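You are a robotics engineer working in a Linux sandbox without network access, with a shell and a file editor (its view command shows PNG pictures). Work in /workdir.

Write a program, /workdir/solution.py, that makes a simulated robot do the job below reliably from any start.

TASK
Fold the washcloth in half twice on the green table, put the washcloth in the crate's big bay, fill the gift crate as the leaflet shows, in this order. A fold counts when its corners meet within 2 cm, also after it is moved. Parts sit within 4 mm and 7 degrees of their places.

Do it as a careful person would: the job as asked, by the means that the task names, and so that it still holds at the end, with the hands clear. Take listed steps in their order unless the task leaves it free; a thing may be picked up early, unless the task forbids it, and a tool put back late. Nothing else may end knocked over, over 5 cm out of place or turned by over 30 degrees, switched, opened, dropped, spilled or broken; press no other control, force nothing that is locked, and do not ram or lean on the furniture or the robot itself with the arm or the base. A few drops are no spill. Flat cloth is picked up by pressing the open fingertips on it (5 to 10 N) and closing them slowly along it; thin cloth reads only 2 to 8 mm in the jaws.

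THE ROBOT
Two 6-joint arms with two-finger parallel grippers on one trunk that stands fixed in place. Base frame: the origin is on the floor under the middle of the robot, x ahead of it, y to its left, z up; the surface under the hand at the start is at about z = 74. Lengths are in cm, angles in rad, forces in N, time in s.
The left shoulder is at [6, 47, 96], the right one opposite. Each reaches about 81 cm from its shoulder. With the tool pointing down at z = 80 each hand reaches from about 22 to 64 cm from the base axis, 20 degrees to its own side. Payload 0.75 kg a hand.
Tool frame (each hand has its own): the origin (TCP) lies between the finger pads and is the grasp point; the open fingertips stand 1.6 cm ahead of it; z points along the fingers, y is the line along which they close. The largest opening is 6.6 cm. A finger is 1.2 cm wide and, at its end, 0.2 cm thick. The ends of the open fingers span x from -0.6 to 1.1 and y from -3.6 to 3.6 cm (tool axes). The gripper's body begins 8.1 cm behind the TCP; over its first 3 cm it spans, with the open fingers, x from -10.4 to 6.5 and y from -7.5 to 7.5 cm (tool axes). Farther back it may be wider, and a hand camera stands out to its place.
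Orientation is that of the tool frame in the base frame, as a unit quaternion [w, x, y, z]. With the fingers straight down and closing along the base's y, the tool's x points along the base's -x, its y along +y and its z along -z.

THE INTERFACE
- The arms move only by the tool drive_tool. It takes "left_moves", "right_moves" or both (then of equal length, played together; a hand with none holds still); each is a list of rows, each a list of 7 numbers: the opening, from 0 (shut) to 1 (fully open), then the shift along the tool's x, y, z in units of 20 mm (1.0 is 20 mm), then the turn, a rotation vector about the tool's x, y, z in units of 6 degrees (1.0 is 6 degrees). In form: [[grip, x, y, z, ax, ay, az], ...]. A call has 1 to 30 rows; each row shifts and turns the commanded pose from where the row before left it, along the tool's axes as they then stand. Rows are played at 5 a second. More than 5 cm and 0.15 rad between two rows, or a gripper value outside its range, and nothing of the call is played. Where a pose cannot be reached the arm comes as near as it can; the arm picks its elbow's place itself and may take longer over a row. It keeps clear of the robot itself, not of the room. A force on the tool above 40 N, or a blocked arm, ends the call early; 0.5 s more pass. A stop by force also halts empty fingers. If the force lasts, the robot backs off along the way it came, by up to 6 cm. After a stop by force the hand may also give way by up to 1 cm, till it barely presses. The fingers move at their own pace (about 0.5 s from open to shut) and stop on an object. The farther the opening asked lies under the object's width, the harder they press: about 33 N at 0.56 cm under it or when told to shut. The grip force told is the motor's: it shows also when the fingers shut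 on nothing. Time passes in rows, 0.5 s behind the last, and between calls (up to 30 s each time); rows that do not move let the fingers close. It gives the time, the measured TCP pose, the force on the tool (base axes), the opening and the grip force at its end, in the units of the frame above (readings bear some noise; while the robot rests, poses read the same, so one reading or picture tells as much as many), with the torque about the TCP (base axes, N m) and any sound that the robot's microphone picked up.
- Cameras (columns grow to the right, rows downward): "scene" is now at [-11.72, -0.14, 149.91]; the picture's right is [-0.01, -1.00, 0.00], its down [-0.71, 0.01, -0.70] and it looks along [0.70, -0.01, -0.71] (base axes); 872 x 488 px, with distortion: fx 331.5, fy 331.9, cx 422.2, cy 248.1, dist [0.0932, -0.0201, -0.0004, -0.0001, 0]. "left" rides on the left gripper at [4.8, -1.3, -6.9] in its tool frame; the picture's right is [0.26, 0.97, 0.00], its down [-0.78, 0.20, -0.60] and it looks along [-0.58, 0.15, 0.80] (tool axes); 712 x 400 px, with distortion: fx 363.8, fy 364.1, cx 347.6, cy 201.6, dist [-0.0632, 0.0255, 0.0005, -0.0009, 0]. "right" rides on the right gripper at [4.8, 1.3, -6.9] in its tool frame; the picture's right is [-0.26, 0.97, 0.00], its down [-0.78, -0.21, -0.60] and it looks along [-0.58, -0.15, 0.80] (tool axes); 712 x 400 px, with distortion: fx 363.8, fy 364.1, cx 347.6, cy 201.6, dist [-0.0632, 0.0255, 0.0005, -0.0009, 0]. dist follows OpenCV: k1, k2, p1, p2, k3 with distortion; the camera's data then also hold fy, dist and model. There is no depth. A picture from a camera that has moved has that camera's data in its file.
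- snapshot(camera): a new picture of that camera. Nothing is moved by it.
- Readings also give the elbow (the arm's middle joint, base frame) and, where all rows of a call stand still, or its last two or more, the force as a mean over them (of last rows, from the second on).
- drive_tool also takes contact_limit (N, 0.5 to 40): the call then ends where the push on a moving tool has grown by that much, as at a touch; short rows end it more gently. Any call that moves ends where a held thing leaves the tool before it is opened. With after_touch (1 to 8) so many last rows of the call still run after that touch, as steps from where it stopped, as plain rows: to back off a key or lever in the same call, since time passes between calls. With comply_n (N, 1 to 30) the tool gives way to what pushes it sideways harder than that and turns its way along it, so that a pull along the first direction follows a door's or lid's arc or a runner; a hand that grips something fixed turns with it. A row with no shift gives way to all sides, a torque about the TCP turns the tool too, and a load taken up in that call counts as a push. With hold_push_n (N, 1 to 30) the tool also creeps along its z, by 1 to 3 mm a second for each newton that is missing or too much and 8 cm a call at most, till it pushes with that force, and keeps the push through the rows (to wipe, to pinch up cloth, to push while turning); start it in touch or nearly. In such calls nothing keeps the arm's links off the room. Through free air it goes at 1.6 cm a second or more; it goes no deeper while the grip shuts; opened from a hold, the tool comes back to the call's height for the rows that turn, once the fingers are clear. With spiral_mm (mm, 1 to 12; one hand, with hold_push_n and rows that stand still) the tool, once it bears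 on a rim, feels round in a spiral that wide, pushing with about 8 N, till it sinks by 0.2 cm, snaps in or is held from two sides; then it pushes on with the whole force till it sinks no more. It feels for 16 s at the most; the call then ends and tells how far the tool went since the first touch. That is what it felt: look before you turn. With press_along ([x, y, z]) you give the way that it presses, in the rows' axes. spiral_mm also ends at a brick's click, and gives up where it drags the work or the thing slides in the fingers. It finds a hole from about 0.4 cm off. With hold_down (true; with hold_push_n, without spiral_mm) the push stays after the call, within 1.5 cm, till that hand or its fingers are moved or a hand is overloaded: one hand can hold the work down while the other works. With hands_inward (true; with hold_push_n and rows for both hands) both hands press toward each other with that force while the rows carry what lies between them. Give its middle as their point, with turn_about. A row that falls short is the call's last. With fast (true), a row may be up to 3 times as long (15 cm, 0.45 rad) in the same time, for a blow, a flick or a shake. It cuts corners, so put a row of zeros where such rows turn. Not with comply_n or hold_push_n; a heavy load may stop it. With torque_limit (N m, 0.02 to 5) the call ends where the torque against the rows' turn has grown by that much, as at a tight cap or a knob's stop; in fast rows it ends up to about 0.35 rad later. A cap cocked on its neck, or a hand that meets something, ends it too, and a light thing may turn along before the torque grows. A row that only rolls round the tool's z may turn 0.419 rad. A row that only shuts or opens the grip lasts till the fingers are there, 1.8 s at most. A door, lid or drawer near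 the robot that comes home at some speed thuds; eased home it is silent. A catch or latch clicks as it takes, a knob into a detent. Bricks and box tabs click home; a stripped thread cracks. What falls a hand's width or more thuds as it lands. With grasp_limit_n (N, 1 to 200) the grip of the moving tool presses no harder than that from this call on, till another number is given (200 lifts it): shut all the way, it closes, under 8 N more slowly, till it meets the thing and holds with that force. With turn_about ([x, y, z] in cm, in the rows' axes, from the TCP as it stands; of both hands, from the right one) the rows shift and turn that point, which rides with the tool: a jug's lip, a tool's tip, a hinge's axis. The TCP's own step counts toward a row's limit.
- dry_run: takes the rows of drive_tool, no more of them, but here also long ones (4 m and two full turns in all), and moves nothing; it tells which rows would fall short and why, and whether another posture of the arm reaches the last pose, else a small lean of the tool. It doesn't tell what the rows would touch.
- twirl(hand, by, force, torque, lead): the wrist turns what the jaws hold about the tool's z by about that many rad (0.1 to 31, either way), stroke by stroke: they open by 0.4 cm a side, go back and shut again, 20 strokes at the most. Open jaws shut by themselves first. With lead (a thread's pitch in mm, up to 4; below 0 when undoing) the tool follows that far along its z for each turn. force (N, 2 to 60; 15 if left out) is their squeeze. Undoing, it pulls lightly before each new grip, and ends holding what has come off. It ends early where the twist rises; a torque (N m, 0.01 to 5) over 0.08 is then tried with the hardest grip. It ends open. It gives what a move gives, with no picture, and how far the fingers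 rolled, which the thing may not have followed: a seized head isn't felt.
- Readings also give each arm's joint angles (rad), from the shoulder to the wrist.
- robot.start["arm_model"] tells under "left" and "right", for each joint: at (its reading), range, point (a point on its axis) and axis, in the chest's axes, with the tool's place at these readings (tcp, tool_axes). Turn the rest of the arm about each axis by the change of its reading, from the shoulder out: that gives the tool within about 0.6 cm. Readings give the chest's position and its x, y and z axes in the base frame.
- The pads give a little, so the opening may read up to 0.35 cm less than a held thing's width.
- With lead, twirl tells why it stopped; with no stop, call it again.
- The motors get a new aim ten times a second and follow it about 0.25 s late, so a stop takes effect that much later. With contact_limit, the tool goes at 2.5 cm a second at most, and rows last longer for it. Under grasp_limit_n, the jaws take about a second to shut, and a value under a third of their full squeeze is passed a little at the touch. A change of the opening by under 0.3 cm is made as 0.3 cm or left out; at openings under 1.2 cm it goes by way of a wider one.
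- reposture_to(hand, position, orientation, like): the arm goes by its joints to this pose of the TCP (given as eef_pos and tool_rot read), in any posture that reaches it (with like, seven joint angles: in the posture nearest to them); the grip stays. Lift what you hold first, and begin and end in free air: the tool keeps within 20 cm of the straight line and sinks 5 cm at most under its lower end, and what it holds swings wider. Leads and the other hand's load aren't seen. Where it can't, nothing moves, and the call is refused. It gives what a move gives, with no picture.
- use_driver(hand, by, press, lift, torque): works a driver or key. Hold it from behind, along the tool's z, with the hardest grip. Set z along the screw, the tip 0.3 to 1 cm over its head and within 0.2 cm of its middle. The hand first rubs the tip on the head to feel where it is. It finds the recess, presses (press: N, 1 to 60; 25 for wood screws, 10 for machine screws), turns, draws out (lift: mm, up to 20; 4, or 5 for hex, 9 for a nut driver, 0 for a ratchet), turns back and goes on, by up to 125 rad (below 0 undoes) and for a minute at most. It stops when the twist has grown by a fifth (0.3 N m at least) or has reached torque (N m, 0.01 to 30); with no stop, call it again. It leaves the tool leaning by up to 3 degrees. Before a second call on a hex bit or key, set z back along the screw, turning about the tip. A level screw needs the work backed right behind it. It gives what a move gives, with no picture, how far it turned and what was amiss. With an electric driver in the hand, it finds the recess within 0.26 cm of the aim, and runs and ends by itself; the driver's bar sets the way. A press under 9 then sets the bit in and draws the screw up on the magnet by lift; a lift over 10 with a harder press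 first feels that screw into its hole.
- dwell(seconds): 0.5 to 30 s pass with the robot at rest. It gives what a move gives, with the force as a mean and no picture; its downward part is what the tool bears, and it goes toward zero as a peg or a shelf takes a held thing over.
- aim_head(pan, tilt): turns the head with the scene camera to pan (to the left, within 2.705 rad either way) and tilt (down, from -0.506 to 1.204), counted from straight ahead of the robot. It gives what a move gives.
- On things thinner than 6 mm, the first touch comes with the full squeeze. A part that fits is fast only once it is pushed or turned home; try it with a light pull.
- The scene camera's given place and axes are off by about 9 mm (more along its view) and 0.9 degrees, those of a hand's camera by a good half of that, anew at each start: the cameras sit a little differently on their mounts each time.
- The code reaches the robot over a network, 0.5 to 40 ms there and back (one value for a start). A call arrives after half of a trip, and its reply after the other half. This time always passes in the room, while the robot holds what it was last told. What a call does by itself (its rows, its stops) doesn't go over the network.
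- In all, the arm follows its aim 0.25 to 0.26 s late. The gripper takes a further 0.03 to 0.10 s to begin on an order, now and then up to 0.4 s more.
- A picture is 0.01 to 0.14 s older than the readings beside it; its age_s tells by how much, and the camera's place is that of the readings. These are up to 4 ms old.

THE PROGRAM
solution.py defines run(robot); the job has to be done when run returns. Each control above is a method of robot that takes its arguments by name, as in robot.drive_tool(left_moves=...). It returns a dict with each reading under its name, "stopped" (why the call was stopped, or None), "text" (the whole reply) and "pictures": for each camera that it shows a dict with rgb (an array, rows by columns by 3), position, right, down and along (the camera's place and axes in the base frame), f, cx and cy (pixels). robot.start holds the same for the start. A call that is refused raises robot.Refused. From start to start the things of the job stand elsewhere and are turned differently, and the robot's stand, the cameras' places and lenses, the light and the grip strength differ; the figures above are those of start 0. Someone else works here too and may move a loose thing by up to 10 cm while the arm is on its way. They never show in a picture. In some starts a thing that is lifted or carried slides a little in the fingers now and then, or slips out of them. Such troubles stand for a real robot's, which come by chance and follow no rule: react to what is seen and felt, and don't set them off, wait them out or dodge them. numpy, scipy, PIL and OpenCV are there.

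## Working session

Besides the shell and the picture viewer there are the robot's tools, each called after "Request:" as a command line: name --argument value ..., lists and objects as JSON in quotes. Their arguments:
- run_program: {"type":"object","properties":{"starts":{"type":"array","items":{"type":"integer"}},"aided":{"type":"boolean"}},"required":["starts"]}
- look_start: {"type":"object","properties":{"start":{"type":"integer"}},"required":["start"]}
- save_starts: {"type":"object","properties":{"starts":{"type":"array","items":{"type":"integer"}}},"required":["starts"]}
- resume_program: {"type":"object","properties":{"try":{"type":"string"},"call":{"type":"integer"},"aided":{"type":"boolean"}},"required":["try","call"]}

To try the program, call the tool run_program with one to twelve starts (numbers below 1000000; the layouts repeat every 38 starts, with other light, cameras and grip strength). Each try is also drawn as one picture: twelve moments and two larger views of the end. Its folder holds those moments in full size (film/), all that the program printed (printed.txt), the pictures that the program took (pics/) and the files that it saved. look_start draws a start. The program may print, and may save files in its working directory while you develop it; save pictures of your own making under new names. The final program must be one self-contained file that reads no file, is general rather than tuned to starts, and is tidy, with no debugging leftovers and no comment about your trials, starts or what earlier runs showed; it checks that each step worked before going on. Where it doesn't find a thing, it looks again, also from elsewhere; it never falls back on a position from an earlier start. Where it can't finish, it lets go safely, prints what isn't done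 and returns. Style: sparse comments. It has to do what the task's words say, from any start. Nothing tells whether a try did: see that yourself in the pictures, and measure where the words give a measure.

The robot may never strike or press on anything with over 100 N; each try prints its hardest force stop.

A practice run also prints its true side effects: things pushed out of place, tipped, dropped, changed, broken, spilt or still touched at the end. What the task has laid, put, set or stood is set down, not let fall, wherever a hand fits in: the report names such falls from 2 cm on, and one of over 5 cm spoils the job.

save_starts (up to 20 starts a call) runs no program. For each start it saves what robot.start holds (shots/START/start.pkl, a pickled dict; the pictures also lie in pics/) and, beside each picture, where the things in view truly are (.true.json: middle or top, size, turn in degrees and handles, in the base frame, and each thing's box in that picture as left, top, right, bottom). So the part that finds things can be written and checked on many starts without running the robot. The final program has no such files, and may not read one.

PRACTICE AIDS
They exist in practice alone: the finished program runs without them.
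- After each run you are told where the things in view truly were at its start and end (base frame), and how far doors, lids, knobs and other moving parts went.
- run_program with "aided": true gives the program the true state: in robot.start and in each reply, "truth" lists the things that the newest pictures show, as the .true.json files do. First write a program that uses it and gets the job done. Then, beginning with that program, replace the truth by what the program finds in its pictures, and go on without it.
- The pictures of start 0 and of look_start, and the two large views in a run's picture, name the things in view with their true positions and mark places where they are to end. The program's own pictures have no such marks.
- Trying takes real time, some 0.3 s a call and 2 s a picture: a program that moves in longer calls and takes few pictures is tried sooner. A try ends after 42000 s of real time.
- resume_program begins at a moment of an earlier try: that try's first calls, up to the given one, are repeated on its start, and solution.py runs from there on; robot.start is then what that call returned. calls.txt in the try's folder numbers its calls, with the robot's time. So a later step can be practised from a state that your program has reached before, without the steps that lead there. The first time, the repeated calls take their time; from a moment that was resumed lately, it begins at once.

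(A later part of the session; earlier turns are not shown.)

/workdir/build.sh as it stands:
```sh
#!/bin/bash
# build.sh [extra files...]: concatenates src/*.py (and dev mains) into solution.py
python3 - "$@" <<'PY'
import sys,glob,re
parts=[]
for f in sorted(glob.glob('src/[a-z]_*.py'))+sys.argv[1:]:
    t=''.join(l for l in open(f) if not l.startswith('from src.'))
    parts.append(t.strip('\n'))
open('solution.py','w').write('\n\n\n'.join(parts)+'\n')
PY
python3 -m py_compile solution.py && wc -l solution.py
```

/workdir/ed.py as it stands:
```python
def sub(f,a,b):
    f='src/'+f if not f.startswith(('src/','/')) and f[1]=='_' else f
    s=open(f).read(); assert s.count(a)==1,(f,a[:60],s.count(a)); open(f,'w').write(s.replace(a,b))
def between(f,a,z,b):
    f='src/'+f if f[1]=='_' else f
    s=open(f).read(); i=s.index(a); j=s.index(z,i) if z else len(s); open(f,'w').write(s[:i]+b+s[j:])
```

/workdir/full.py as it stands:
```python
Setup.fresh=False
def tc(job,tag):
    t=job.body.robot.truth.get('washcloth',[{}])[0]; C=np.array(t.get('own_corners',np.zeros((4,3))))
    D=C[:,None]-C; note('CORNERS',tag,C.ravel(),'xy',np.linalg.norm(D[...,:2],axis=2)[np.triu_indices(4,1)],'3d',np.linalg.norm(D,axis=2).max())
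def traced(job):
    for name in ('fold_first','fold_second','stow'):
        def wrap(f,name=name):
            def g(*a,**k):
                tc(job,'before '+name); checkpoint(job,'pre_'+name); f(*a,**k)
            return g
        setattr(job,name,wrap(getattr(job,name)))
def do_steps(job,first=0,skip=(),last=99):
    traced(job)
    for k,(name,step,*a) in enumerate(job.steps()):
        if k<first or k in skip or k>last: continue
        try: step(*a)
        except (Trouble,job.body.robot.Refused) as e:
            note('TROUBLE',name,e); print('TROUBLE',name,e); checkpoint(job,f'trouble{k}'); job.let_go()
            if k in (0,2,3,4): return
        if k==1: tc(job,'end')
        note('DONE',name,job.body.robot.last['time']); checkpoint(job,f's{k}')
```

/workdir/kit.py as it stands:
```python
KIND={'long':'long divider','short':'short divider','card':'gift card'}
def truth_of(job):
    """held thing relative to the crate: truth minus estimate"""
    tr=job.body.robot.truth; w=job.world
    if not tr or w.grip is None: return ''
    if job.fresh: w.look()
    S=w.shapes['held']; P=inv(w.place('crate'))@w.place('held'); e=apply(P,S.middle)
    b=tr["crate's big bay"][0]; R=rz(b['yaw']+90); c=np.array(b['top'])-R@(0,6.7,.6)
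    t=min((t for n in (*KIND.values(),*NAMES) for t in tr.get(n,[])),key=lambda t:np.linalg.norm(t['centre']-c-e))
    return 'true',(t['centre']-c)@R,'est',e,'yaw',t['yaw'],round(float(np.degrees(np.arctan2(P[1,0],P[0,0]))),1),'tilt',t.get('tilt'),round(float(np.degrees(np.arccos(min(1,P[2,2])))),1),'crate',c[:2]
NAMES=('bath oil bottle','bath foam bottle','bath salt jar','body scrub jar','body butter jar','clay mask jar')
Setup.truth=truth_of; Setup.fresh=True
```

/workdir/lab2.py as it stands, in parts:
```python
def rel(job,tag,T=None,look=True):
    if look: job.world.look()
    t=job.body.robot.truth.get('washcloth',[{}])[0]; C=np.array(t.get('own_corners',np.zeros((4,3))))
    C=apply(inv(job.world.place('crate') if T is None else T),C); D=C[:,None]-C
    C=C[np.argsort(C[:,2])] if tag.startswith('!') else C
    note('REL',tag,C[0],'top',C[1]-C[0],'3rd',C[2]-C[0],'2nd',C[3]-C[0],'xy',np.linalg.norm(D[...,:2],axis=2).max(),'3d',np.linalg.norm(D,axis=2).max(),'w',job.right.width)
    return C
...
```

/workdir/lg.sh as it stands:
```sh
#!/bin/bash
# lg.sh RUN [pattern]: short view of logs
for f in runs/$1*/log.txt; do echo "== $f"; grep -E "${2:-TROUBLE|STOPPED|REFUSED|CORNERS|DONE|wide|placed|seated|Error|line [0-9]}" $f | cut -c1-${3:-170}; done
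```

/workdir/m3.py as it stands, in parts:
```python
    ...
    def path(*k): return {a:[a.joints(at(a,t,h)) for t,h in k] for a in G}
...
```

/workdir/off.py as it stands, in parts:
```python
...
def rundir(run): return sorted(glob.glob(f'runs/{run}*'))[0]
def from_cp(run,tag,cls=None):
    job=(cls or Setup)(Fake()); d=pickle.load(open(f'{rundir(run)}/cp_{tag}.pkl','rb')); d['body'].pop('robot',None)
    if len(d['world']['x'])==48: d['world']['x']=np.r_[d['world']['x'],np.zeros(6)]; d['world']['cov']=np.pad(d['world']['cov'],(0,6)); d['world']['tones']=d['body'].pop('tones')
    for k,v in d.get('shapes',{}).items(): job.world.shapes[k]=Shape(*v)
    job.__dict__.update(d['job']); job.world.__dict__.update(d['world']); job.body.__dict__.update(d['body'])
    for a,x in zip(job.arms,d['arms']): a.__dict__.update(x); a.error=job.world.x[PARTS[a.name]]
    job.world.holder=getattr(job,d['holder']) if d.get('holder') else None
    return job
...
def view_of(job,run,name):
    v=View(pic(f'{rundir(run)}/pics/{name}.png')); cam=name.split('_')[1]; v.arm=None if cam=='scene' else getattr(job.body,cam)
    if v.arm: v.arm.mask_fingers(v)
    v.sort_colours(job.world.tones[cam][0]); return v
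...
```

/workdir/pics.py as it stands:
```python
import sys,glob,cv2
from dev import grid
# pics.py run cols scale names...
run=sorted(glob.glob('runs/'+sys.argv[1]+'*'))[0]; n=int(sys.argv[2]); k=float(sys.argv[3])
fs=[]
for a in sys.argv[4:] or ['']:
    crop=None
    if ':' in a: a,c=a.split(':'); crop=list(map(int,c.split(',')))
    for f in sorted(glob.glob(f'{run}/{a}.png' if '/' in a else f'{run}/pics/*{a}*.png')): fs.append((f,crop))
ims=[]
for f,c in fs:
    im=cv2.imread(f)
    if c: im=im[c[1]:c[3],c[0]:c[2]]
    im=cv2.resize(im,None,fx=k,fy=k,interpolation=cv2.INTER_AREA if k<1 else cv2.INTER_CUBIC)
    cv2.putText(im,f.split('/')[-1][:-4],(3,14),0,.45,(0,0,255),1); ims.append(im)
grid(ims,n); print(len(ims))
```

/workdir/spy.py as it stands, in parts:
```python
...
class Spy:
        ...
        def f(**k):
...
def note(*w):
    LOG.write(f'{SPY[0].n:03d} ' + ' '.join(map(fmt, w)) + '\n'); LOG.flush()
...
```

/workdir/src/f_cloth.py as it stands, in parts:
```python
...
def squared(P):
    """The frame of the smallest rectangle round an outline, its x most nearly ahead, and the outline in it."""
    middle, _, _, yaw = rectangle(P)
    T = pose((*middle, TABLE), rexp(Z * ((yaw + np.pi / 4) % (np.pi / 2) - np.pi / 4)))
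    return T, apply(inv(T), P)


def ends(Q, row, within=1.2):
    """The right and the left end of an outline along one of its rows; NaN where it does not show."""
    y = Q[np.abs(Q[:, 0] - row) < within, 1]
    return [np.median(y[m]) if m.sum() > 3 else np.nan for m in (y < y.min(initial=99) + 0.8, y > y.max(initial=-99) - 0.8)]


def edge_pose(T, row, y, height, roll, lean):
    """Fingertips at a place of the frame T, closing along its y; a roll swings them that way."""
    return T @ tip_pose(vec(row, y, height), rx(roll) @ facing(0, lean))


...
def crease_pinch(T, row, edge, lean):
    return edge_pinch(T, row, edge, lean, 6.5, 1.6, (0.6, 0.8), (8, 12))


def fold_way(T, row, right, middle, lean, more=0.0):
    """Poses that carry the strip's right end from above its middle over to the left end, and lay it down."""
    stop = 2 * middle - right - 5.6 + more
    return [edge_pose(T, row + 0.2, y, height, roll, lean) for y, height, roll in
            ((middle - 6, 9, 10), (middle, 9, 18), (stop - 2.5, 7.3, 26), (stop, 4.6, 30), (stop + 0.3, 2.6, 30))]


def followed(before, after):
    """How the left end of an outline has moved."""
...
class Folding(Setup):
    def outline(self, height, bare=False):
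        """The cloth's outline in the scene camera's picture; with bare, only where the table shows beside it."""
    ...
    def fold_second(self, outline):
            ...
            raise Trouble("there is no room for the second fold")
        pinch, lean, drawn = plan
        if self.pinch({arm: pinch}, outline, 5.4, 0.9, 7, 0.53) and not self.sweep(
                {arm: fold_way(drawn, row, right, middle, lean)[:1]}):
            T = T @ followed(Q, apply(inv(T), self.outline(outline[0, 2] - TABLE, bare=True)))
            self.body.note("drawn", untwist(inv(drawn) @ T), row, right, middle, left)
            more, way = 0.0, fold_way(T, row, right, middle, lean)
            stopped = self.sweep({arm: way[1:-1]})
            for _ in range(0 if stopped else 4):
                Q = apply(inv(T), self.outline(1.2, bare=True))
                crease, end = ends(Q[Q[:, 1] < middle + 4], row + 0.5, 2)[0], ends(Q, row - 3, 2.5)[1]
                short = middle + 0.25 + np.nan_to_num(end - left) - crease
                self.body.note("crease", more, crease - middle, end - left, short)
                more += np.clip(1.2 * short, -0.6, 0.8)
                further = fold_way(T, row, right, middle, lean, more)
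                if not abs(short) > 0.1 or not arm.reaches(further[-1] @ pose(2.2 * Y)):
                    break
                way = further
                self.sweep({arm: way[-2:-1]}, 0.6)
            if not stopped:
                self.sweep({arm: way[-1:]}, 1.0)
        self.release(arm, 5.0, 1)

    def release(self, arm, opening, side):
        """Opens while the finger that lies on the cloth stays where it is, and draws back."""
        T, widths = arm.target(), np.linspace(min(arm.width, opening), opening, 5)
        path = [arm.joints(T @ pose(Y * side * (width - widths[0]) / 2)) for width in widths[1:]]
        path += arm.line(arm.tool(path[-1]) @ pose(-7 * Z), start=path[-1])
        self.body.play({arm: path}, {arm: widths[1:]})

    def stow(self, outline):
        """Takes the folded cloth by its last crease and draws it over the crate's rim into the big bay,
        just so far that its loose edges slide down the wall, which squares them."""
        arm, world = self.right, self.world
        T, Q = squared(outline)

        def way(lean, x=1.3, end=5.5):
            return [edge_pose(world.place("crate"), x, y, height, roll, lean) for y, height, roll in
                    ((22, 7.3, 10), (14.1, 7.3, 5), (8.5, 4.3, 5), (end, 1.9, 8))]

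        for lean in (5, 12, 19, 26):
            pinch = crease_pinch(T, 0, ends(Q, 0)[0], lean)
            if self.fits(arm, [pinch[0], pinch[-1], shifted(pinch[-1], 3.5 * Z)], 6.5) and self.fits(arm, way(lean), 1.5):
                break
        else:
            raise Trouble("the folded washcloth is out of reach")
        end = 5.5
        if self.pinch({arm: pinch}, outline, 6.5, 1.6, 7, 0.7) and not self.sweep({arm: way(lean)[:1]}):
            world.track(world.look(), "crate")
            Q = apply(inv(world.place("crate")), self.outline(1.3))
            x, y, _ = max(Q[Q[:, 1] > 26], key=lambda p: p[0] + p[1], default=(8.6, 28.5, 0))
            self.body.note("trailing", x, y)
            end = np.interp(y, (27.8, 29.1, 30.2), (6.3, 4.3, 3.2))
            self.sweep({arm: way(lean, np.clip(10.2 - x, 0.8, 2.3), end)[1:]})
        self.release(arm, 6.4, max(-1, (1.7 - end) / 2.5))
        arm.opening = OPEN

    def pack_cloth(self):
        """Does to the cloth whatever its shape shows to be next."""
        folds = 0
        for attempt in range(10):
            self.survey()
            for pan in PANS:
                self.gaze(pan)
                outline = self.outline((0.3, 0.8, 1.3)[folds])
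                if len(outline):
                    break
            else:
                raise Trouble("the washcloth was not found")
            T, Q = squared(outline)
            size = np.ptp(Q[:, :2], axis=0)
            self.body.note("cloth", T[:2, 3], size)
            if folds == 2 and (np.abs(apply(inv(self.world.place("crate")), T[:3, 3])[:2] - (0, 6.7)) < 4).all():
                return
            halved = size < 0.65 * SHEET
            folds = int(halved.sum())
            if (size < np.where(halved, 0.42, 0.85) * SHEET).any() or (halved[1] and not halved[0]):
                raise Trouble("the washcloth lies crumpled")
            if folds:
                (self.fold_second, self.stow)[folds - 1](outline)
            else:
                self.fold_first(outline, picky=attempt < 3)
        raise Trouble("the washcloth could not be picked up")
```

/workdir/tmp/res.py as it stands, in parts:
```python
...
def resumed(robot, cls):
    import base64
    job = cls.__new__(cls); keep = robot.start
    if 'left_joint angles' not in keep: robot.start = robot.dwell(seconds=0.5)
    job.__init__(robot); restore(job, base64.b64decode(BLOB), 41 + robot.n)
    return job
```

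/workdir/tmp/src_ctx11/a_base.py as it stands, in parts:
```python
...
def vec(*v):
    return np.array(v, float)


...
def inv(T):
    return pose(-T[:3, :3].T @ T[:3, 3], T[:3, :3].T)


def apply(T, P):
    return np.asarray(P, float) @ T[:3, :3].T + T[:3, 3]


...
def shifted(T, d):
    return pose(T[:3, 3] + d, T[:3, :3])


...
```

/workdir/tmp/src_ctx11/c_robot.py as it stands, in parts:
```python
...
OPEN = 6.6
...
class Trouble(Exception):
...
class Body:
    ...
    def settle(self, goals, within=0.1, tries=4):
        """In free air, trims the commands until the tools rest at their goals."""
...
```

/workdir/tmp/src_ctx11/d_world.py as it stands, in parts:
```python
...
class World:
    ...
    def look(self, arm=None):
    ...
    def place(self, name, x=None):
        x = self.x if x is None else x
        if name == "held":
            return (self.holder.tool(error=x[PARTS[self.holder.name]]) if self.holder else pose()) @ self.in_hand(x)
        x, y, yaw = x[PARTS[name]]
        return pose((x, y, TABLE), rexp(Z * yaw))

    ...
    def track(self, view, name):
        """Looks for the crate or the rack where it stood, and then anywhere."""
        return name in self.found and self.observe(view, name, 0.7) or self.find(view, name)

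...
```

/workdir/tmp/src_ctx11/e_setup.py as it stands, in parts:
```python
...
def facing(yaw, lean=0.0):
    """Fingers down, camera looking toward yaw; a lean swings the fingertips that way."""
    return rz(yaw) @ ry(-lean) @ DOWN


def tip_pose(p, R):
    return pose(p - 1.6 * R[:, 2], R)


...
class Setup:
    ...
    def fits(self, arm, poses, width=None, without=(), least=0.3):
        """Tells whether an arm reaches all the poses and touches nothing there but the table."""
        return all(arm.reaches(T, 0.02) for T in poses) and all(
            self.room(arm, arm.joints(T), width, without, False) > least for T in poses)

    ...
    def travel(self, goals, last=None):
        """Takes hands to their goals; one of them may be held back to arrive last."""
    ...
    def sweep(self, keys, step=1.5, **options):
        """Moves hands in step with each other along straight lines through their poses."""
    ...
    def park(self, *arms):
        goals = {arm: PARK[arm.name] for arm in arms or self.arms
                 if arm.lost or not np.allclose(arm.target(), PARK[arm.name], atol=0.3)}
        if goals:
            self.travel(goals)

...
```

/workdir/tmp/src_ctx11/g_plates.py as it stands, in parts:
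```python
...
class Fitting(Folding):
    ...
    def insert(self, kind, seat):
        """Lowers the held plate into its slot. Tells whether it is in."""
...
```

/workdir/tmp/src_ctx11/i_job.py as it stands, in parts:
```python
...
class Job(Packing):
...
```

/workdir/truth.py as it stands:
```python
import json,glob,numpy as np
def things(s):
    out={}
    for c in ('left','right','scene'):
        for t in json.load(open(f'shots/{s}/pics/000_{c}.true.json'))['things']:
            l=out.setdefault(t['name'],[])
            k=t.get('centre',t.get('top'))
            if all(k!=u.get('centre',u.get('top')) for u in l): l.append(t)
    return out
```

View /workdir/tmp/m.png

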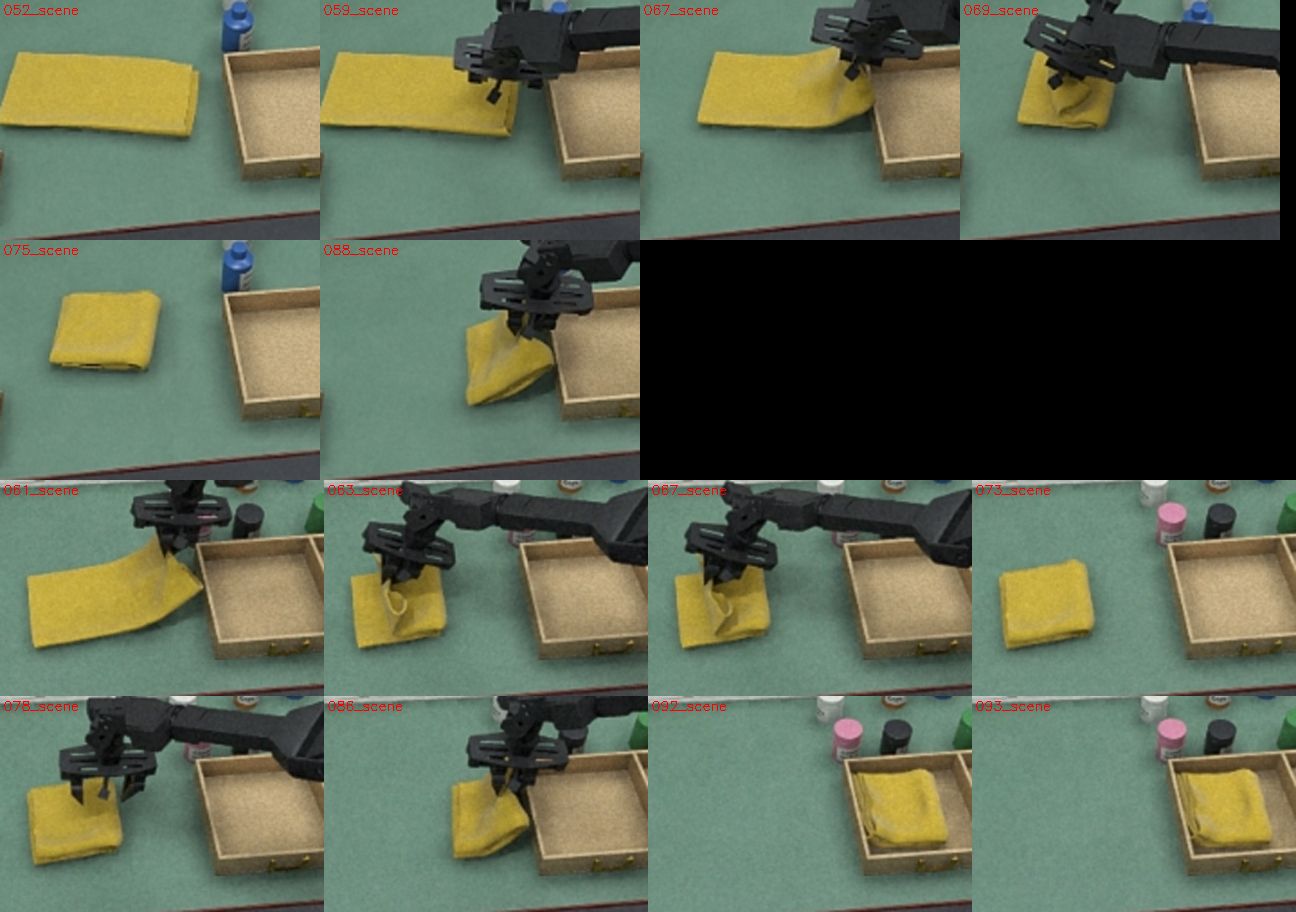

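```bash
cd /workdir; cat >> lab2.py <<'E'
def stow2(self, outline, pts, side=-0.6, wide=6.4):
    arm, world = self.right, self.world
    T, Q = squared(outline); crate=world.place('crate'); lean=5
    pinch = crease_pinch(T, 0, ends(Q, 0)[0], lean)
    rel(self,'before',None,False)
    if not self.pinch({arm: pinch}, outline, 6.5, 1.6, 7, 0.7): return note('missed')
    rel(self,'pinched')
    for x,y,h,roll in pts:
        self.sweep({arm:[edge_pose(crate,x,y,h,roll,lean)]}); rel(self,f'y{y} h{h}')
    self.release(arm, wide, side); rel(self,'released')
def square(self, ys, x=2.5, h=0.9, lean=-15):
    arm, crate = self.right, self.world.place('crate')
    P=lambda y,h,l=lean: crate@tip_pose(vec(x,y,h),facing(90,l))
    arm.opening=5.5
    self.travel({arm:P(ys[0]+1,7.5)}); self.body.settle({arm:P(ys[0]+1,7.5)},.2)
    self.sweep({arm:[P(ys[0],4),P(ys[0],h)]},.8); rel(self,'down')
    for y in ys[1:]:
        self.sweep({arm:[P(y,h)]},.4); rel(self,f'push {y}')
    self.sweep({arm:[P(ys[-1]-1,h+.3),P(ys[-1]-1,8)]},1); rel(self,'up')
    self.park(); rel(self,'end')
E
cat > m34.py <<'E'
@guarded
def run(robot):
    job=resumed(robot,Job); Setup.fresh=False
    stow2(job,job.outline(1.3),[(1.3,22,7.3,10),(1.3,18,7.3,8),(1.3,14.1,7.3,5),(1.5,11,5.6,5),(1.5,8.5,4.3,5),(1.5,5.5,2.8,6),(1.5,3.2,1.9,8)])
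    square(job,[-1.5,-0.6,0.2,0.9,1.6])
E
./res.sh 071_start43 pre_stow; ./build.sh spy.py tmp/res.py kit.py full.py lab2.py m34.py
```

```text
resume runs/071_start43 call 62
2185 solution.py
```

Request:
resume_program --try "runs/071_start43" --call 62 --aided true

```text
start 43: the program ran to its end; ended at 139 s after 44 calls; force stops 0; side effects: none; picture: runs/072_start43/film.png
truly, at the start (base frame, cm): washcloth middle [46.5, 0.1, 74.4], its own corners [[31.6, 14.8, 74.3], [31.6, -14.6, 74.3], [60.8, -14.4, 74.4], [61.4, 14.6, 74.3]], 99% lying open; green table top [65.5, -8.0, 74.0], turned -90.0 degrees; crate's big bay top [38.3, -28.3, 74.6], turned -90.0 degrees; long divider middle [40.1, 31.7, 76.5], turned -64.0 degrees; short divider middle [34.6, 32.6, 76.5], turned -64.0 degrees; short divider middle [30.6, 30.7, 76.5], turned -64.0 degrees; gift card middle [37.2, 22.3, 77.2], turned -64.0 degrees; bath oil bottle middle [67.8, -32.3, 78.9], turned -82.0 degrees; bath foam bottle middle [69.7, -42.9, 78.9], turned 36.0 degrees; bath salt jar middle [53.9, -19.5, 77.7], turned -65.0 degrees; body scrub jar middle [54.1, -43.2, 77.7], turned 61.0 degrees; body butter jar middle [64.9, -18.2, 77.2], turned -180.0 degrees; clay mask jar middle [53.9, -28.8, 77.2], turned -22.0 degrees; divider rack middle [36.0, 29.8, 74.7], turned -64.0 degrees; lane divider middle [61.0, -85.5, 76.9], turned -90.0 degrees
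truly, at the end (base frame, cm): washcloth middle [39.4, -27.3, 75.9], its own corners [[46.3, -19.7, 74.9], [46.5, -21.9, 76.9], [47.1, -21.3, 76.2], [47.0, -20.4, 75.6]], 26% lying open; green table top [65.5, -8.0, 74.0], turned -90.0 degrees; crate's big bay top [38.3, -28.5, 74.6], turned -90.0 degrees; long divider middle [40.1, 31.7, 76.5], turned -64.0 degrees; short divider middle [34.6, 32.6, 76.5], turned -64.0 degrees; short divider middle [30.6, 30.7, 76.5], turned -64.0 degrees; gift card middle [37.2, 22.3, 77.2], turned -64.0 degrees; bath oil bottle middle [67.8, -32.3, 78.9], turned -82.0 degrees; bath foam bottle middle [69.7, -42.9, 78.9], turned 36.0 degrees; bath salt jar middle [53.9, -19.5, 77.7], turned -65.0 degrees; body scrub jar middle [54.1, -43.2, 77.7], turned 61.0 degrees; body butter jar middle [64.9, -18.2, 77.2], turned -180.0 degrees; clay mask jar middle [53.9, -28.8, 77.2], turned -22.0 degrees; gift crate middle [38.0, -35.2, 76.6], turned -90.0 degrees; divider rack middle [36.0, 29.8, 74.7], turned -64.0 degrees
```

```bash
cd /workdir; ./lg.sh 072 'REL|crease|frame|lifted|Error|line|STOP' 170
```

```text
== runs/072_start43/log.txt
063 REL before [ 7.91 46.13  0.3 ] top [0.5 0.1 1.8] 3rd [1.3 0.6 1.1] 2nd [1.  1.3 0.5] xy 1.64 3d 1.87 w 5.00
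074 lifted None (1.31)
075 REL pinched [ 8.21 46.23  0.3 ] top [ 0.4 -0.3  1.8] 3rd [1.2 0.3 1.2] 2nd [1.  1.2 0.5] xy 1.62 3d 2.07 w 1.31
077 REL y22 h7.3 [ 8.06 27.93  0.3 ] top [ 0.5 -0.2  1.7] 3rd [1.3 0.  1.1] 2nd [1.2 1.  0.4] xy 1.56 3d 1.90 w 1.30
079 REL y18 h7.3 [ 8.17 24.23  0.3 ] top [ 0.4 -0.5  1.7] 3rd [ 1.1 -0.3  1.1] 2nd [1.1 0.7 0.4] xy 1.39 3d 1.90 w 1.30
081 REL y14.1 h7.3 [ 8.17 22.23  0.3 ] top [-0.2 -1.   3.1] 3rd [ 0.6 -1.   1.8] 2nd [0.8 0.  0.6] xy 1.41 3d 3.26 w 1.30
083 REL y11 h5.6 [ 9.58 19.23  4.8 ] top [ 0.01 -2.9   3.2 ] 3rd [ 0.71 -2.5   2.3 ] 2nd [ 0.8 -0.6  1.6] xy 2.90 3d 4.32 w 1.28
085 REL y8.5 h4.3 [ 8.69 16.13  3.6 ] top [-0.2 -1.2  1.4] 3rd [ 0.7 -1.   0.7] 2nd [ 0.6 -0.4  0.7] xy 1.22 3d 1.85 w 1.28
087 REL y5.5 h2.8 [ 8.49 16.13  1.8 ] top [-0.09 -2.    1.2 ] 3rd [ 0.7 -1.5  0.8] 2nd [ 0.6 -0.3  0.6] xy 2.00 3d 2.33 w 1.30
089 REL y3.2 h1.9 [ 8.19 15.33  1.  ] top [-0.19 -2.7   1.8 ] 3rd [ 0.71 -2.1   1.2 ] 2nd [ 0.6 -0.7  0.6] xy 2.71 3d 3.25 w 1.31
091 REL released [ 8.19 15.13  1.  ] top [ 0.31 -2.6   1.9 ] 3rd [ 0.91 -2.    1.2 ] 2nd [ 0.6 -0.7  0.6] xy 2.62 3d 3.23 w 6.35
094 REL down [ 8.19 15.13  1.  ] top [ 0.31 -2.7   1.9 ] 3rd [ 0.91 -2.    1.2 ] 2nd [ 0.6 -0.7  0.6] xy 2.72 3d 3.32 w 5.45
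096 REL push -0.6 [ 8.19 15.13  1.  ] top [ 0.31 -2.6   1.9 ] 3rd [ 0.81 -2.    1.2 ] 2nd [ 0.6 -0.7  0.6] xy 2.62 3d 3.23 w 5.45
098 REL push 0.2 [ 8.19 15.13  1.  ] top [ 0.31 -2.6   1.9 ] 3rd [ 0.81 -2.    1.2 ] 2nd [ 0.6 -0.7  0.6] xy 2.62 3d 3.23 w 5.45
100 REL push 0.9 [ 8.19 15.13  1.  ] top [ 0.31 -2.6   1.8 ] 3rd [ 0.91 -2.    1.2 ] 2nd [ 0.6 -0.7  0.6] xy 2.62 3d 3.18 w 5.45
102 REL push 1.6 [ 8.19 15.23  0.9 ] top [ 0.21 -2.2   2.  ] 3rd [ 0.8 -1.6  1.3] 2nd [ 0.7 -0.7  0.7] xy 2.21 3d 2.98 w 5.45
104 REL up [ 8.19 15.23  0.9 ] top [ 0.21 -2.2   2.  ] 3rd [ 0.8 -1.6  1.3] 2nd [ 0.7 -0.7  0.7] xy 2.21 3d 2.98 w 5.45
106 REL end [ 8.19 15.23  0.9 ] top [ 0.21 -2.2   2.  ] 3rd [ 0.8 -1.6  1.3] 2nd [ 0.7 -0.7  0.7] xy 2.21 3d 2.98 w 5.45
```

```bash
cd /workdir; cat off.py; cat > t49.py <<'E'
import sys; sys.path.insert(0,'/workdir')
from off import *
import glob
np.set_printoptions(precision=2,suppress=True,linewidth=200)
E
```

```text
"""offline helpers: a job from a checkpoint or from the truth, pictures from run folders"""
import glob,json,pickle,importlib,sys
import numpy as np,cv2
from truth import things
M=importlib.import_module('src.'+sorted(glob.glob('src/[a-z]_*.py'))[-1][4:-3]); globals().update({k:v for k,v in vars(M).items() if k[0]!='_'})
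np.set_printoptions(precision=2,suppress=True,linewidth=200)
class Fake:
    Refused=Exception
    def __init__(s,n=0): s.start=pickle.load(open(f'shots/{n}/start.pkl','rb'))
def rundir(run): return sorted(glob.glob(f'runs/{run}*'))[0]
def from_cp(run,tag,cls=None):
    job=(cls or Setup)(Fake()); d=pickle.load(open(f'{rundir(run)}/cp_{tag}.pkl','rb')); d['body'].pop('robot',None)
    if len(d['world']['x'])==48: d['world']['x']=np.r_[d['world']['x'],np.zeros(6)]; d['world']['cov']=np.pad(d['world']['cov'],(0,6)); d['world']['tones']=d['body'].pop('tones')
    for k,v in d.get('shapes',{}).items(): job.world.shapes[k]=Shape(*v)
    job.__dict__.update(d['job']); job.world.__dict__.update(d['world']); job.body.__dict__.update(d['body'])
    for a,x in zip(job.arms,d['arms']): a.__dict__.update(x); a.error=job.world.x[PARTS[a.name]]
    job.world.holder=getattr(job,d['holder']) if d.get('holder') else None
    return job
def pic(path):
    p=json.load(open(path[:-4]+'.json')); p['rgb']=cv2.imread(path)[...,::-1]; return p
def view_of(job,run,name):
    v=View(pic(f'{rundir(run)}/pics/{name}.png')); cam=name.split('_')[1]; v.arm=None if cam=='scene' else getattr(job.body,cam)
    if v.arm: v.arm.mask_fingers(v)
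    v.sort_colours(job.world.tones[cam][0]); return v
NAMES={'orange':'bath oil bottle','blue':'bath foam bottle','pink':'bath salt jar','green':'body scrub jar','white':'body butter jar','black':'clay mask jar'}
def mid(t): return np.array(t.get('centre',t.get('top')))
def from_truth(s,cls=None):
    job=(cls or Setup)(Fake(s)); t=things(s); w=job.world
    yaw=lambda n: np.radians([v for k,v in t[n][0].items() if 'yaw' in k or 'turn' in k][0])
    w.x[PARTS['crate']]=*(mid(t["crate's big bay"][0])[:2]-(0,6.7)),0
    if 'divider rack' not in t: t['divider rack']=[dict(t['long divider'][0])]; r=t['divider rack'][0]; r['centre']=mid(r)-rz(r['yaw'])@vec(0,4.5,0)
    w.x[PARTS['rack']]=*mid(t['divider rack'][0])[:2],yaw('divider rack'); w.found={'crate','rack'}
    w.jars={k:vec(*mid(t[n][0])[:2],74) for k,n in NAMES.items() if n in t}
    if 'gift leaflet' in t:
        R=rexp(Z*(yaw('gift leaflet')+np.pi/2)); w.leaflet=pose(vec(*mid(t['gift leaflet'][0])[:2],74)-R@vec(9.7,0,0),R@ry(20))
    for a in job.arms: a.aim=a.q=a.joints(pose((36,45*a.side,101),DOWN))
    return job,t
```

```bash
cd /workdir; cat > t49.py <<'E'
from off import *
import re
def prof(run,cp,first,drawn,later):
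    job=from_cp(cp,'pre_fold_second',Job)
    def outl(name,h,bare,r=run):
        job.world.look=lambda arm=None: view_of(job,r,name+'_scene'); return job.outline(h,bare)
    T,Q=squared(outl(first,.8,False,cp)); row=Q[:,0].max()-6.7
    (right,_),(_,left),middle=ends(Q,row),ends(Q,row-3,2.5),np.mean(ends(Q,row+4))
    T=T@followed(Q,apply(inv(T),outl(drawn,.8,True)))
    print(run,'row %.2f right %.2f left %.2f middle %.2f'%(row,right,left,middle))
    for n in later:
        P=apply(inv(T),outl(n,1.2,True)); xs=np.arange(-6,8,1.5)
        print(' ',n,'crease',np.array([ends(P[P[:,1]<middle+4],x,.75)[0]-middle for x in xs]))
        print('      end   ',np.array([ends(P[P[:,1]>middle+10],x,.75)[1]-left for x in xs]))
    P=apply(inv(T),outl(first,.8,True,cp)) 
sc=lambda r:[f.split('/')[-1][:3] for f in sorted(glob.glob(rundir(r)+'/pics/*scene.png'))]
print(sc('070'),sc('071_start51')[:16])
prof('071_start43','071_start43','050','061',['063','065','067','073'])
prof('071_start49','071_start49','052','067',['069','075'])
s=sc('071_start51'); prof('071_start51','071_start51',s[7],s[9],[s[10],s[12]])
s=sc('070'); prof('070','069_start59','050',s[-7],s[-6:-2]+s[-1:])
E
python3 t49.py
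```

```text
['052', '053', '058', '066', '069', '071', '073', '075', '077', '080'] ['000', '008', '026', '027', '034', '043', '050', '051', '054', '062', '064', '069', '070', '077', '085', '086']
071_start43 row 1.00 right -15.38 left 15.29 middle 0.04
  063 crease [ 0.44  0.12 -0.03 -0.09 -0.08 -0.02 -0.   -0.08 -0.06   nan]
      end    [-0.23 -0.15 -0.02  0.02  0.08  0.15  0.15  0.17  0.22 -0.29]
  065 crease [ 0.54  0.13  0.01 -0.01 -0.02  0.03  0.02 -0.03 -0.06   nan]
      end    [-0.23 -0.15 -0.02  0.04  0.08  0.14  0.11  0.24  0.22 -0.29]
  067 crease [ 0.6   0.17  0.04 -0.02  0.    0.07  0.05  0.     nan   nan]
      end    [-0.21 -0.15 -0.03  0.03  0.09  0.15  0.12  0.17  0.22 -0.29]
  073 crease [0.65 0.32 0.14 0.13 0.11 0.1  0.12 0.03 0.03 0.49]
      end    [-0.42 -0.19 -0.21 -0.16 -0.16 -0.06 -0.09  0.04  0.1  -0.51]
071_start49 row 1.05 right -15.40 left 15.20 middle 0.04
  069 crease [1.22 1.16 1.21 1.15 1.11 1.13  nan  nan  nan  nan]
      end    [-0.14 -0.05  0.03  0.06  0.09  0.12  0.18  0.19  0.18 -0.17]
  075 crease [0.86 0.85 0.82 0.81 0.83 0.82 0.82 0.75 0.81 1.32]
      end    [ 0.91  0.81  0.99  1.11  1.17  1.31  1.37  1.54  1.15 -1.52]
071_start51 row 1.14 right -15.42 left 15.21 middle -0.19
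  064 crease [-0.2  -0.34 -0.39 -0.4  -0.3  -0.2  -0.08   nan   nan   nan]
      end    [-0.63 -0.51 -0.39 -0.34 -0.26 -0.17 -0.11 -0.03 -0.03 -0.56]
  070 crease [-0.08 -0.21 -0.24 -0.26 -0.21 -0.1   0.01  0.08  0.13  0.35]
      end    [-0.85 -0.69 -0.45 -0.17  0.01  0.1   0.18  0.19  0.17 -0.84]
070 row 0.95 right -15.35 left 15.20 middle 0.06
  069 crease [-0.07 -0.27 -0.3  -0.38 -0.37 -0.24 -0.17 -0.16 -0.09  0.45]
      end    [-0.29 -0.21 -0.14  0.03  0.01  0.08  0.1   0.12  0.17 -0.36]
  071 crease [ 0.25  0.01 -0.1  -0.16 -0.15 -0.04  0.01 -0.05  0.08   nan]
      end    [-0.29 -0.22 -0.05  0.02  0.06  0.08  0.12  0.12  0.17 -0.36]
  073 crease [0.91 0.68 0.67 0.62 0.65 0.77 0.78 0.76  nan  nan]
      end    [-0.29 -0.12 -0.05  0.03  0.1   0.09  0.15  0.12  0.18 -0.35]
  075 crease [0.95 0.77 0.68 0.68 0.71 0.83 0.92  nan  nan  nan]
      end    [-0.29 -0.22 -0.05  0.02  0.07  0.08  0.13  0.12  0.17 -0.36]
  080 crease [1.   0.86 0.78 0.78 0.77 0.79 0.81 0.74 0.77 1.22]
      end    [0.88 0.91 0.96 1.14 1.13 1.22 1.28 1.2  1.17 0.69]
```

```bash
cd /workdir; python3 - <<'E'
from ed import *
f='src/f_cloth.py'
sub(f,"stop = 2 * middle - right - 5.6 + more","stop = 2 * middle - right - 6.1 + more")
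sub(f,"ends(Q[Q[:, 1] < middle + 4], row + 0.5, 2)[0]","ends(Q[Q[:, 1] < middle + 4], row - 1, 4)[0]")
sub(f,"short = middle + 0.25 + np","short = middle + 0.27 + np")
sub(f,"more += np.clip(1.2 * short, -0.6, 0.8)","more += np.clip(1.4 * short, -0.9, 0.9)")
sub(f,"if not abs(short) > 0.1 or","if not abs(short) > 0.12 or")
sub(f,"for _ in range(0 if stopped else 4):","for _ in range(0 if stopped else 5):")
between(f,'    def stow(self, outline):','    def pack_cloth(self):','''    def stow(self, outline):
        """Takes the folded cloth by its last crease and draws it over the crate's rim into the big bay.
        The lowest layer lags; it is drawn in until it lies flat, and the others are pushed back over it."""
        arm, world = self.right, self.world
        T, Q = squared(outline)

        def way(lean, x=1.3, end=2.0):
            return [edge_pose(world.place("crate"), x, y, height, roll, lean) for y, height, roll in
                    ((22, 7.3, 10), (14.1, 7.3, 5), (11, 5.6, 5), (8.5, 4.3, 5), (end, 1.9, 8), (6.4, 1.9, 8))]

        def trailing(height):
            Q = apply(inv(world.place("crate")), self.outline(height))
            return max(Q[Q[:, 1] > 14], key=lambda p: p[0] + 2 * p[1], default=(8.6, 18, 0))

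        for lean in (5, 12, 19, 26):
            pinch = crease_pinch(T, 0, ends(Q, 0)[0], lean)
            if self.fits(arm, [pinch[0], pinch[-1], shifted(pinch[-1], 3.5 * Z)], 6.5) and self.fits(arm, way(lean), 1.5):
                break
        else:
            raise Trouble("the folded washcloth is out of reach")
        if self.pinch({arm: pinch}, outline, 6.5, 1.6, 7, 0.7) and not self.sweep({arm: way(lean)[:1]}):
            world.track(world.look(), "crate")
            corner = trailing(1.3)
            x = np.clip(10.2 - corner[0], 0.8, 2.3)
            if not self.sweep({arm: way(lean, x)[1:3]}):
                lag = trailing(5.2)
                self.body.note("trailing", corner, lag)
                self.sweep({arm: way(lean, x, np.clip(23.8 - lag[1], 2.0, 6.4))[3:]}, 1.0)
        self.release(arm, 6.4, -1)
        arm.opening = OPEN

''')
E
cat > t50.py <<'E'
from off import *
job=from_cp('071_start43','pre_stow',Job)
for f in sorted(glob.glob(rundir('072')+'/pics/*scene.png'))[3:10]:
    n=f.split('/')[-1][:-4]; job.world.look=lambda arm=None: view_of(job,'072',n)
    for h in (1.3,5.2):
        Q=apply(inv(job.world.place('crate')),job.outline(h)); print(n,h,max(Q[Q[:,1]>14],key=lambda p:p[0]+2*p[1],default=None),end='  ')
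    print()
E
python3 t50.py; python3 t21.py 2>&1 | grep -ciE "none|fail|trouble"; C=400,215,560,335; python3 pics.py 072 4 2 scene:$C
```

```text
092_scene 1.3 [ 8.38 47.45  1.3 ]  092_scene 5.2 [ 5.3  46.74  5.2 ]  
094_scene 1.3 [ 8.18 29.09  1.3 ]  094_scene 5.2 [ 5.11 29.33  5.2 ]  
096_scene 1.3 [ 8.34 25.15  1.3 ]  096_scene 5.2 [ 5.27 25.59  5.2 ]  
098_scene 1.3 [ 8.08 22.44  1.3 ]  098_scene 5.2 [ 5.02 23.03  5.2 ]  
100_scene 1.3 [14.32 17.81  1.3 ]  100_scene 5.2 [10.93 18.64  5.2 ]  
102_scene 1.3 [12.16 15.79  1.3 ]  102_scene 5.2 [ 8.89 16.72  5.2 ]  
104_scene 1.3 [ 9.95 15.52  1.3 ]  104_scene 5.2 [ 6.79 16.47  5.2 ]  
0
19
```

View /workdir/tmp/m.png

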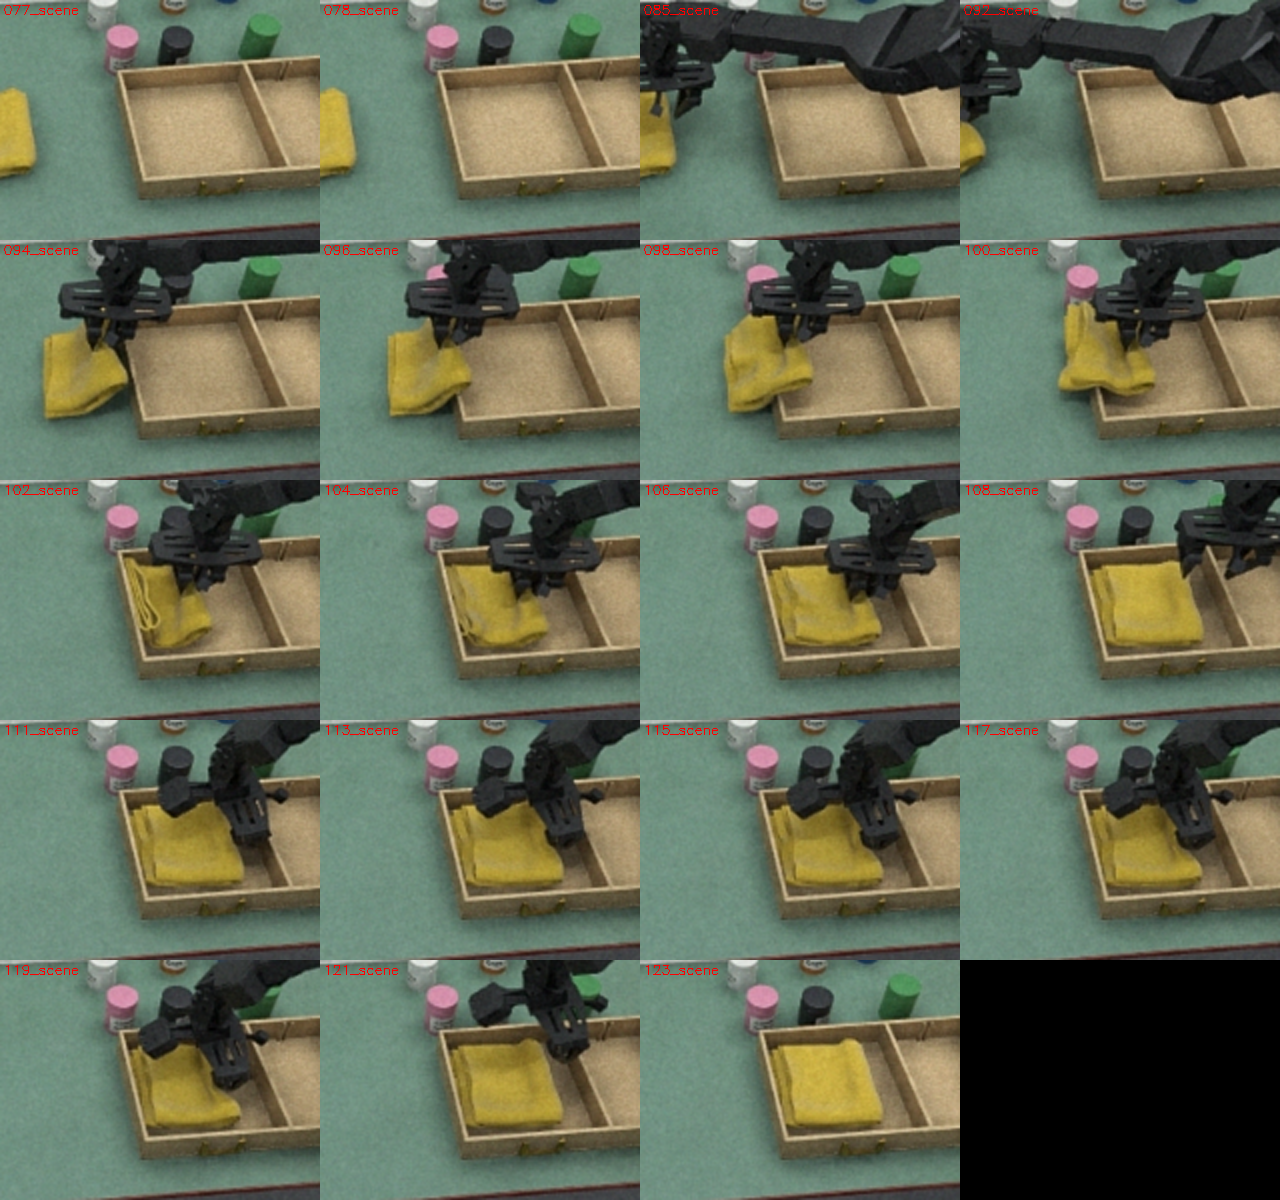

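```bash
cd /workdir; cat > t50.py <<'E'
from off import *
job=from_cp('071_start43','pre_stow',Job)
for n in ('098_scene','100_scene','102_scene'):
    job.world.look=lambda arm=None: view_of(job,'072',n)
    Q=apply(inv(job.world.place('crate')),job.outline(5.2)); print(n,np.array([ends(Q,x,1)[1] for x in range(-8,13,2)]),ends(Q,7,3)[1])
E
python3 t50.py
```

```text
098_scene [24.05 24.08 23.86 23.86 23.82 23.34 23.16 22.71 20.7  18.52   nan] 23.039658507954737
100_scene [  nan 18.99 22.17 21.87 20.43 20.19 20.1  19.85 19.54 18.9  18.17] 19.791095189156284
102_scene [16.02 16.7  16.88 16.97 16.96 16.95 16.91 16.88 16.81 16.16   nan] 16.87248621868467
```

```bash
cd /workdir; python3 - <<'E'
from ed import *
f='src/f_cloth.py'
between(f,'        def trailing(height):','        for lean in (5, 12, 19, 26):','')
between(f,'            corner = trailing(1.3)','        self.release(arm, 6.4, -1)','''            Q = apply(inv(world.place("crate")), self.outline(1.3))
            corner = max(Q[Q[:, 1] > 26], key=lambda p: p[0] + p[1], default=(8.6, 28.5, 0))
            x = np.clip(10.2 - corner[0], 0.8, 2.3)
            if not self.sweep({arm: way(lean, x)[1:3]}):
                lag = np.nan_to_num(ends(apply(inv(world.place("crate")), self.outline(5.2)), 7, 3)[1], nan=19)
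                self.body.note("trailing", corner, lag)
                self.sweep({arm: way(lean, x, np.clip(24.2 - lag, 2.0, 6.4))[3:]}, 1.0)
''')
E
cat > m35.py <<'E'
@guarded
def run(robot):
    job=Job(robot); rl=job.release
    def release(arm,o,s):
        if o>6: rel(job,'held')
        rl(arm,o,s)
    job.release=release
    do_steps(job,last=1); rel(job,'end',None,False)
E
./build.sh spy.py kit.py full.py lab2.py m35.py
```

```text
2180 solution.py
```

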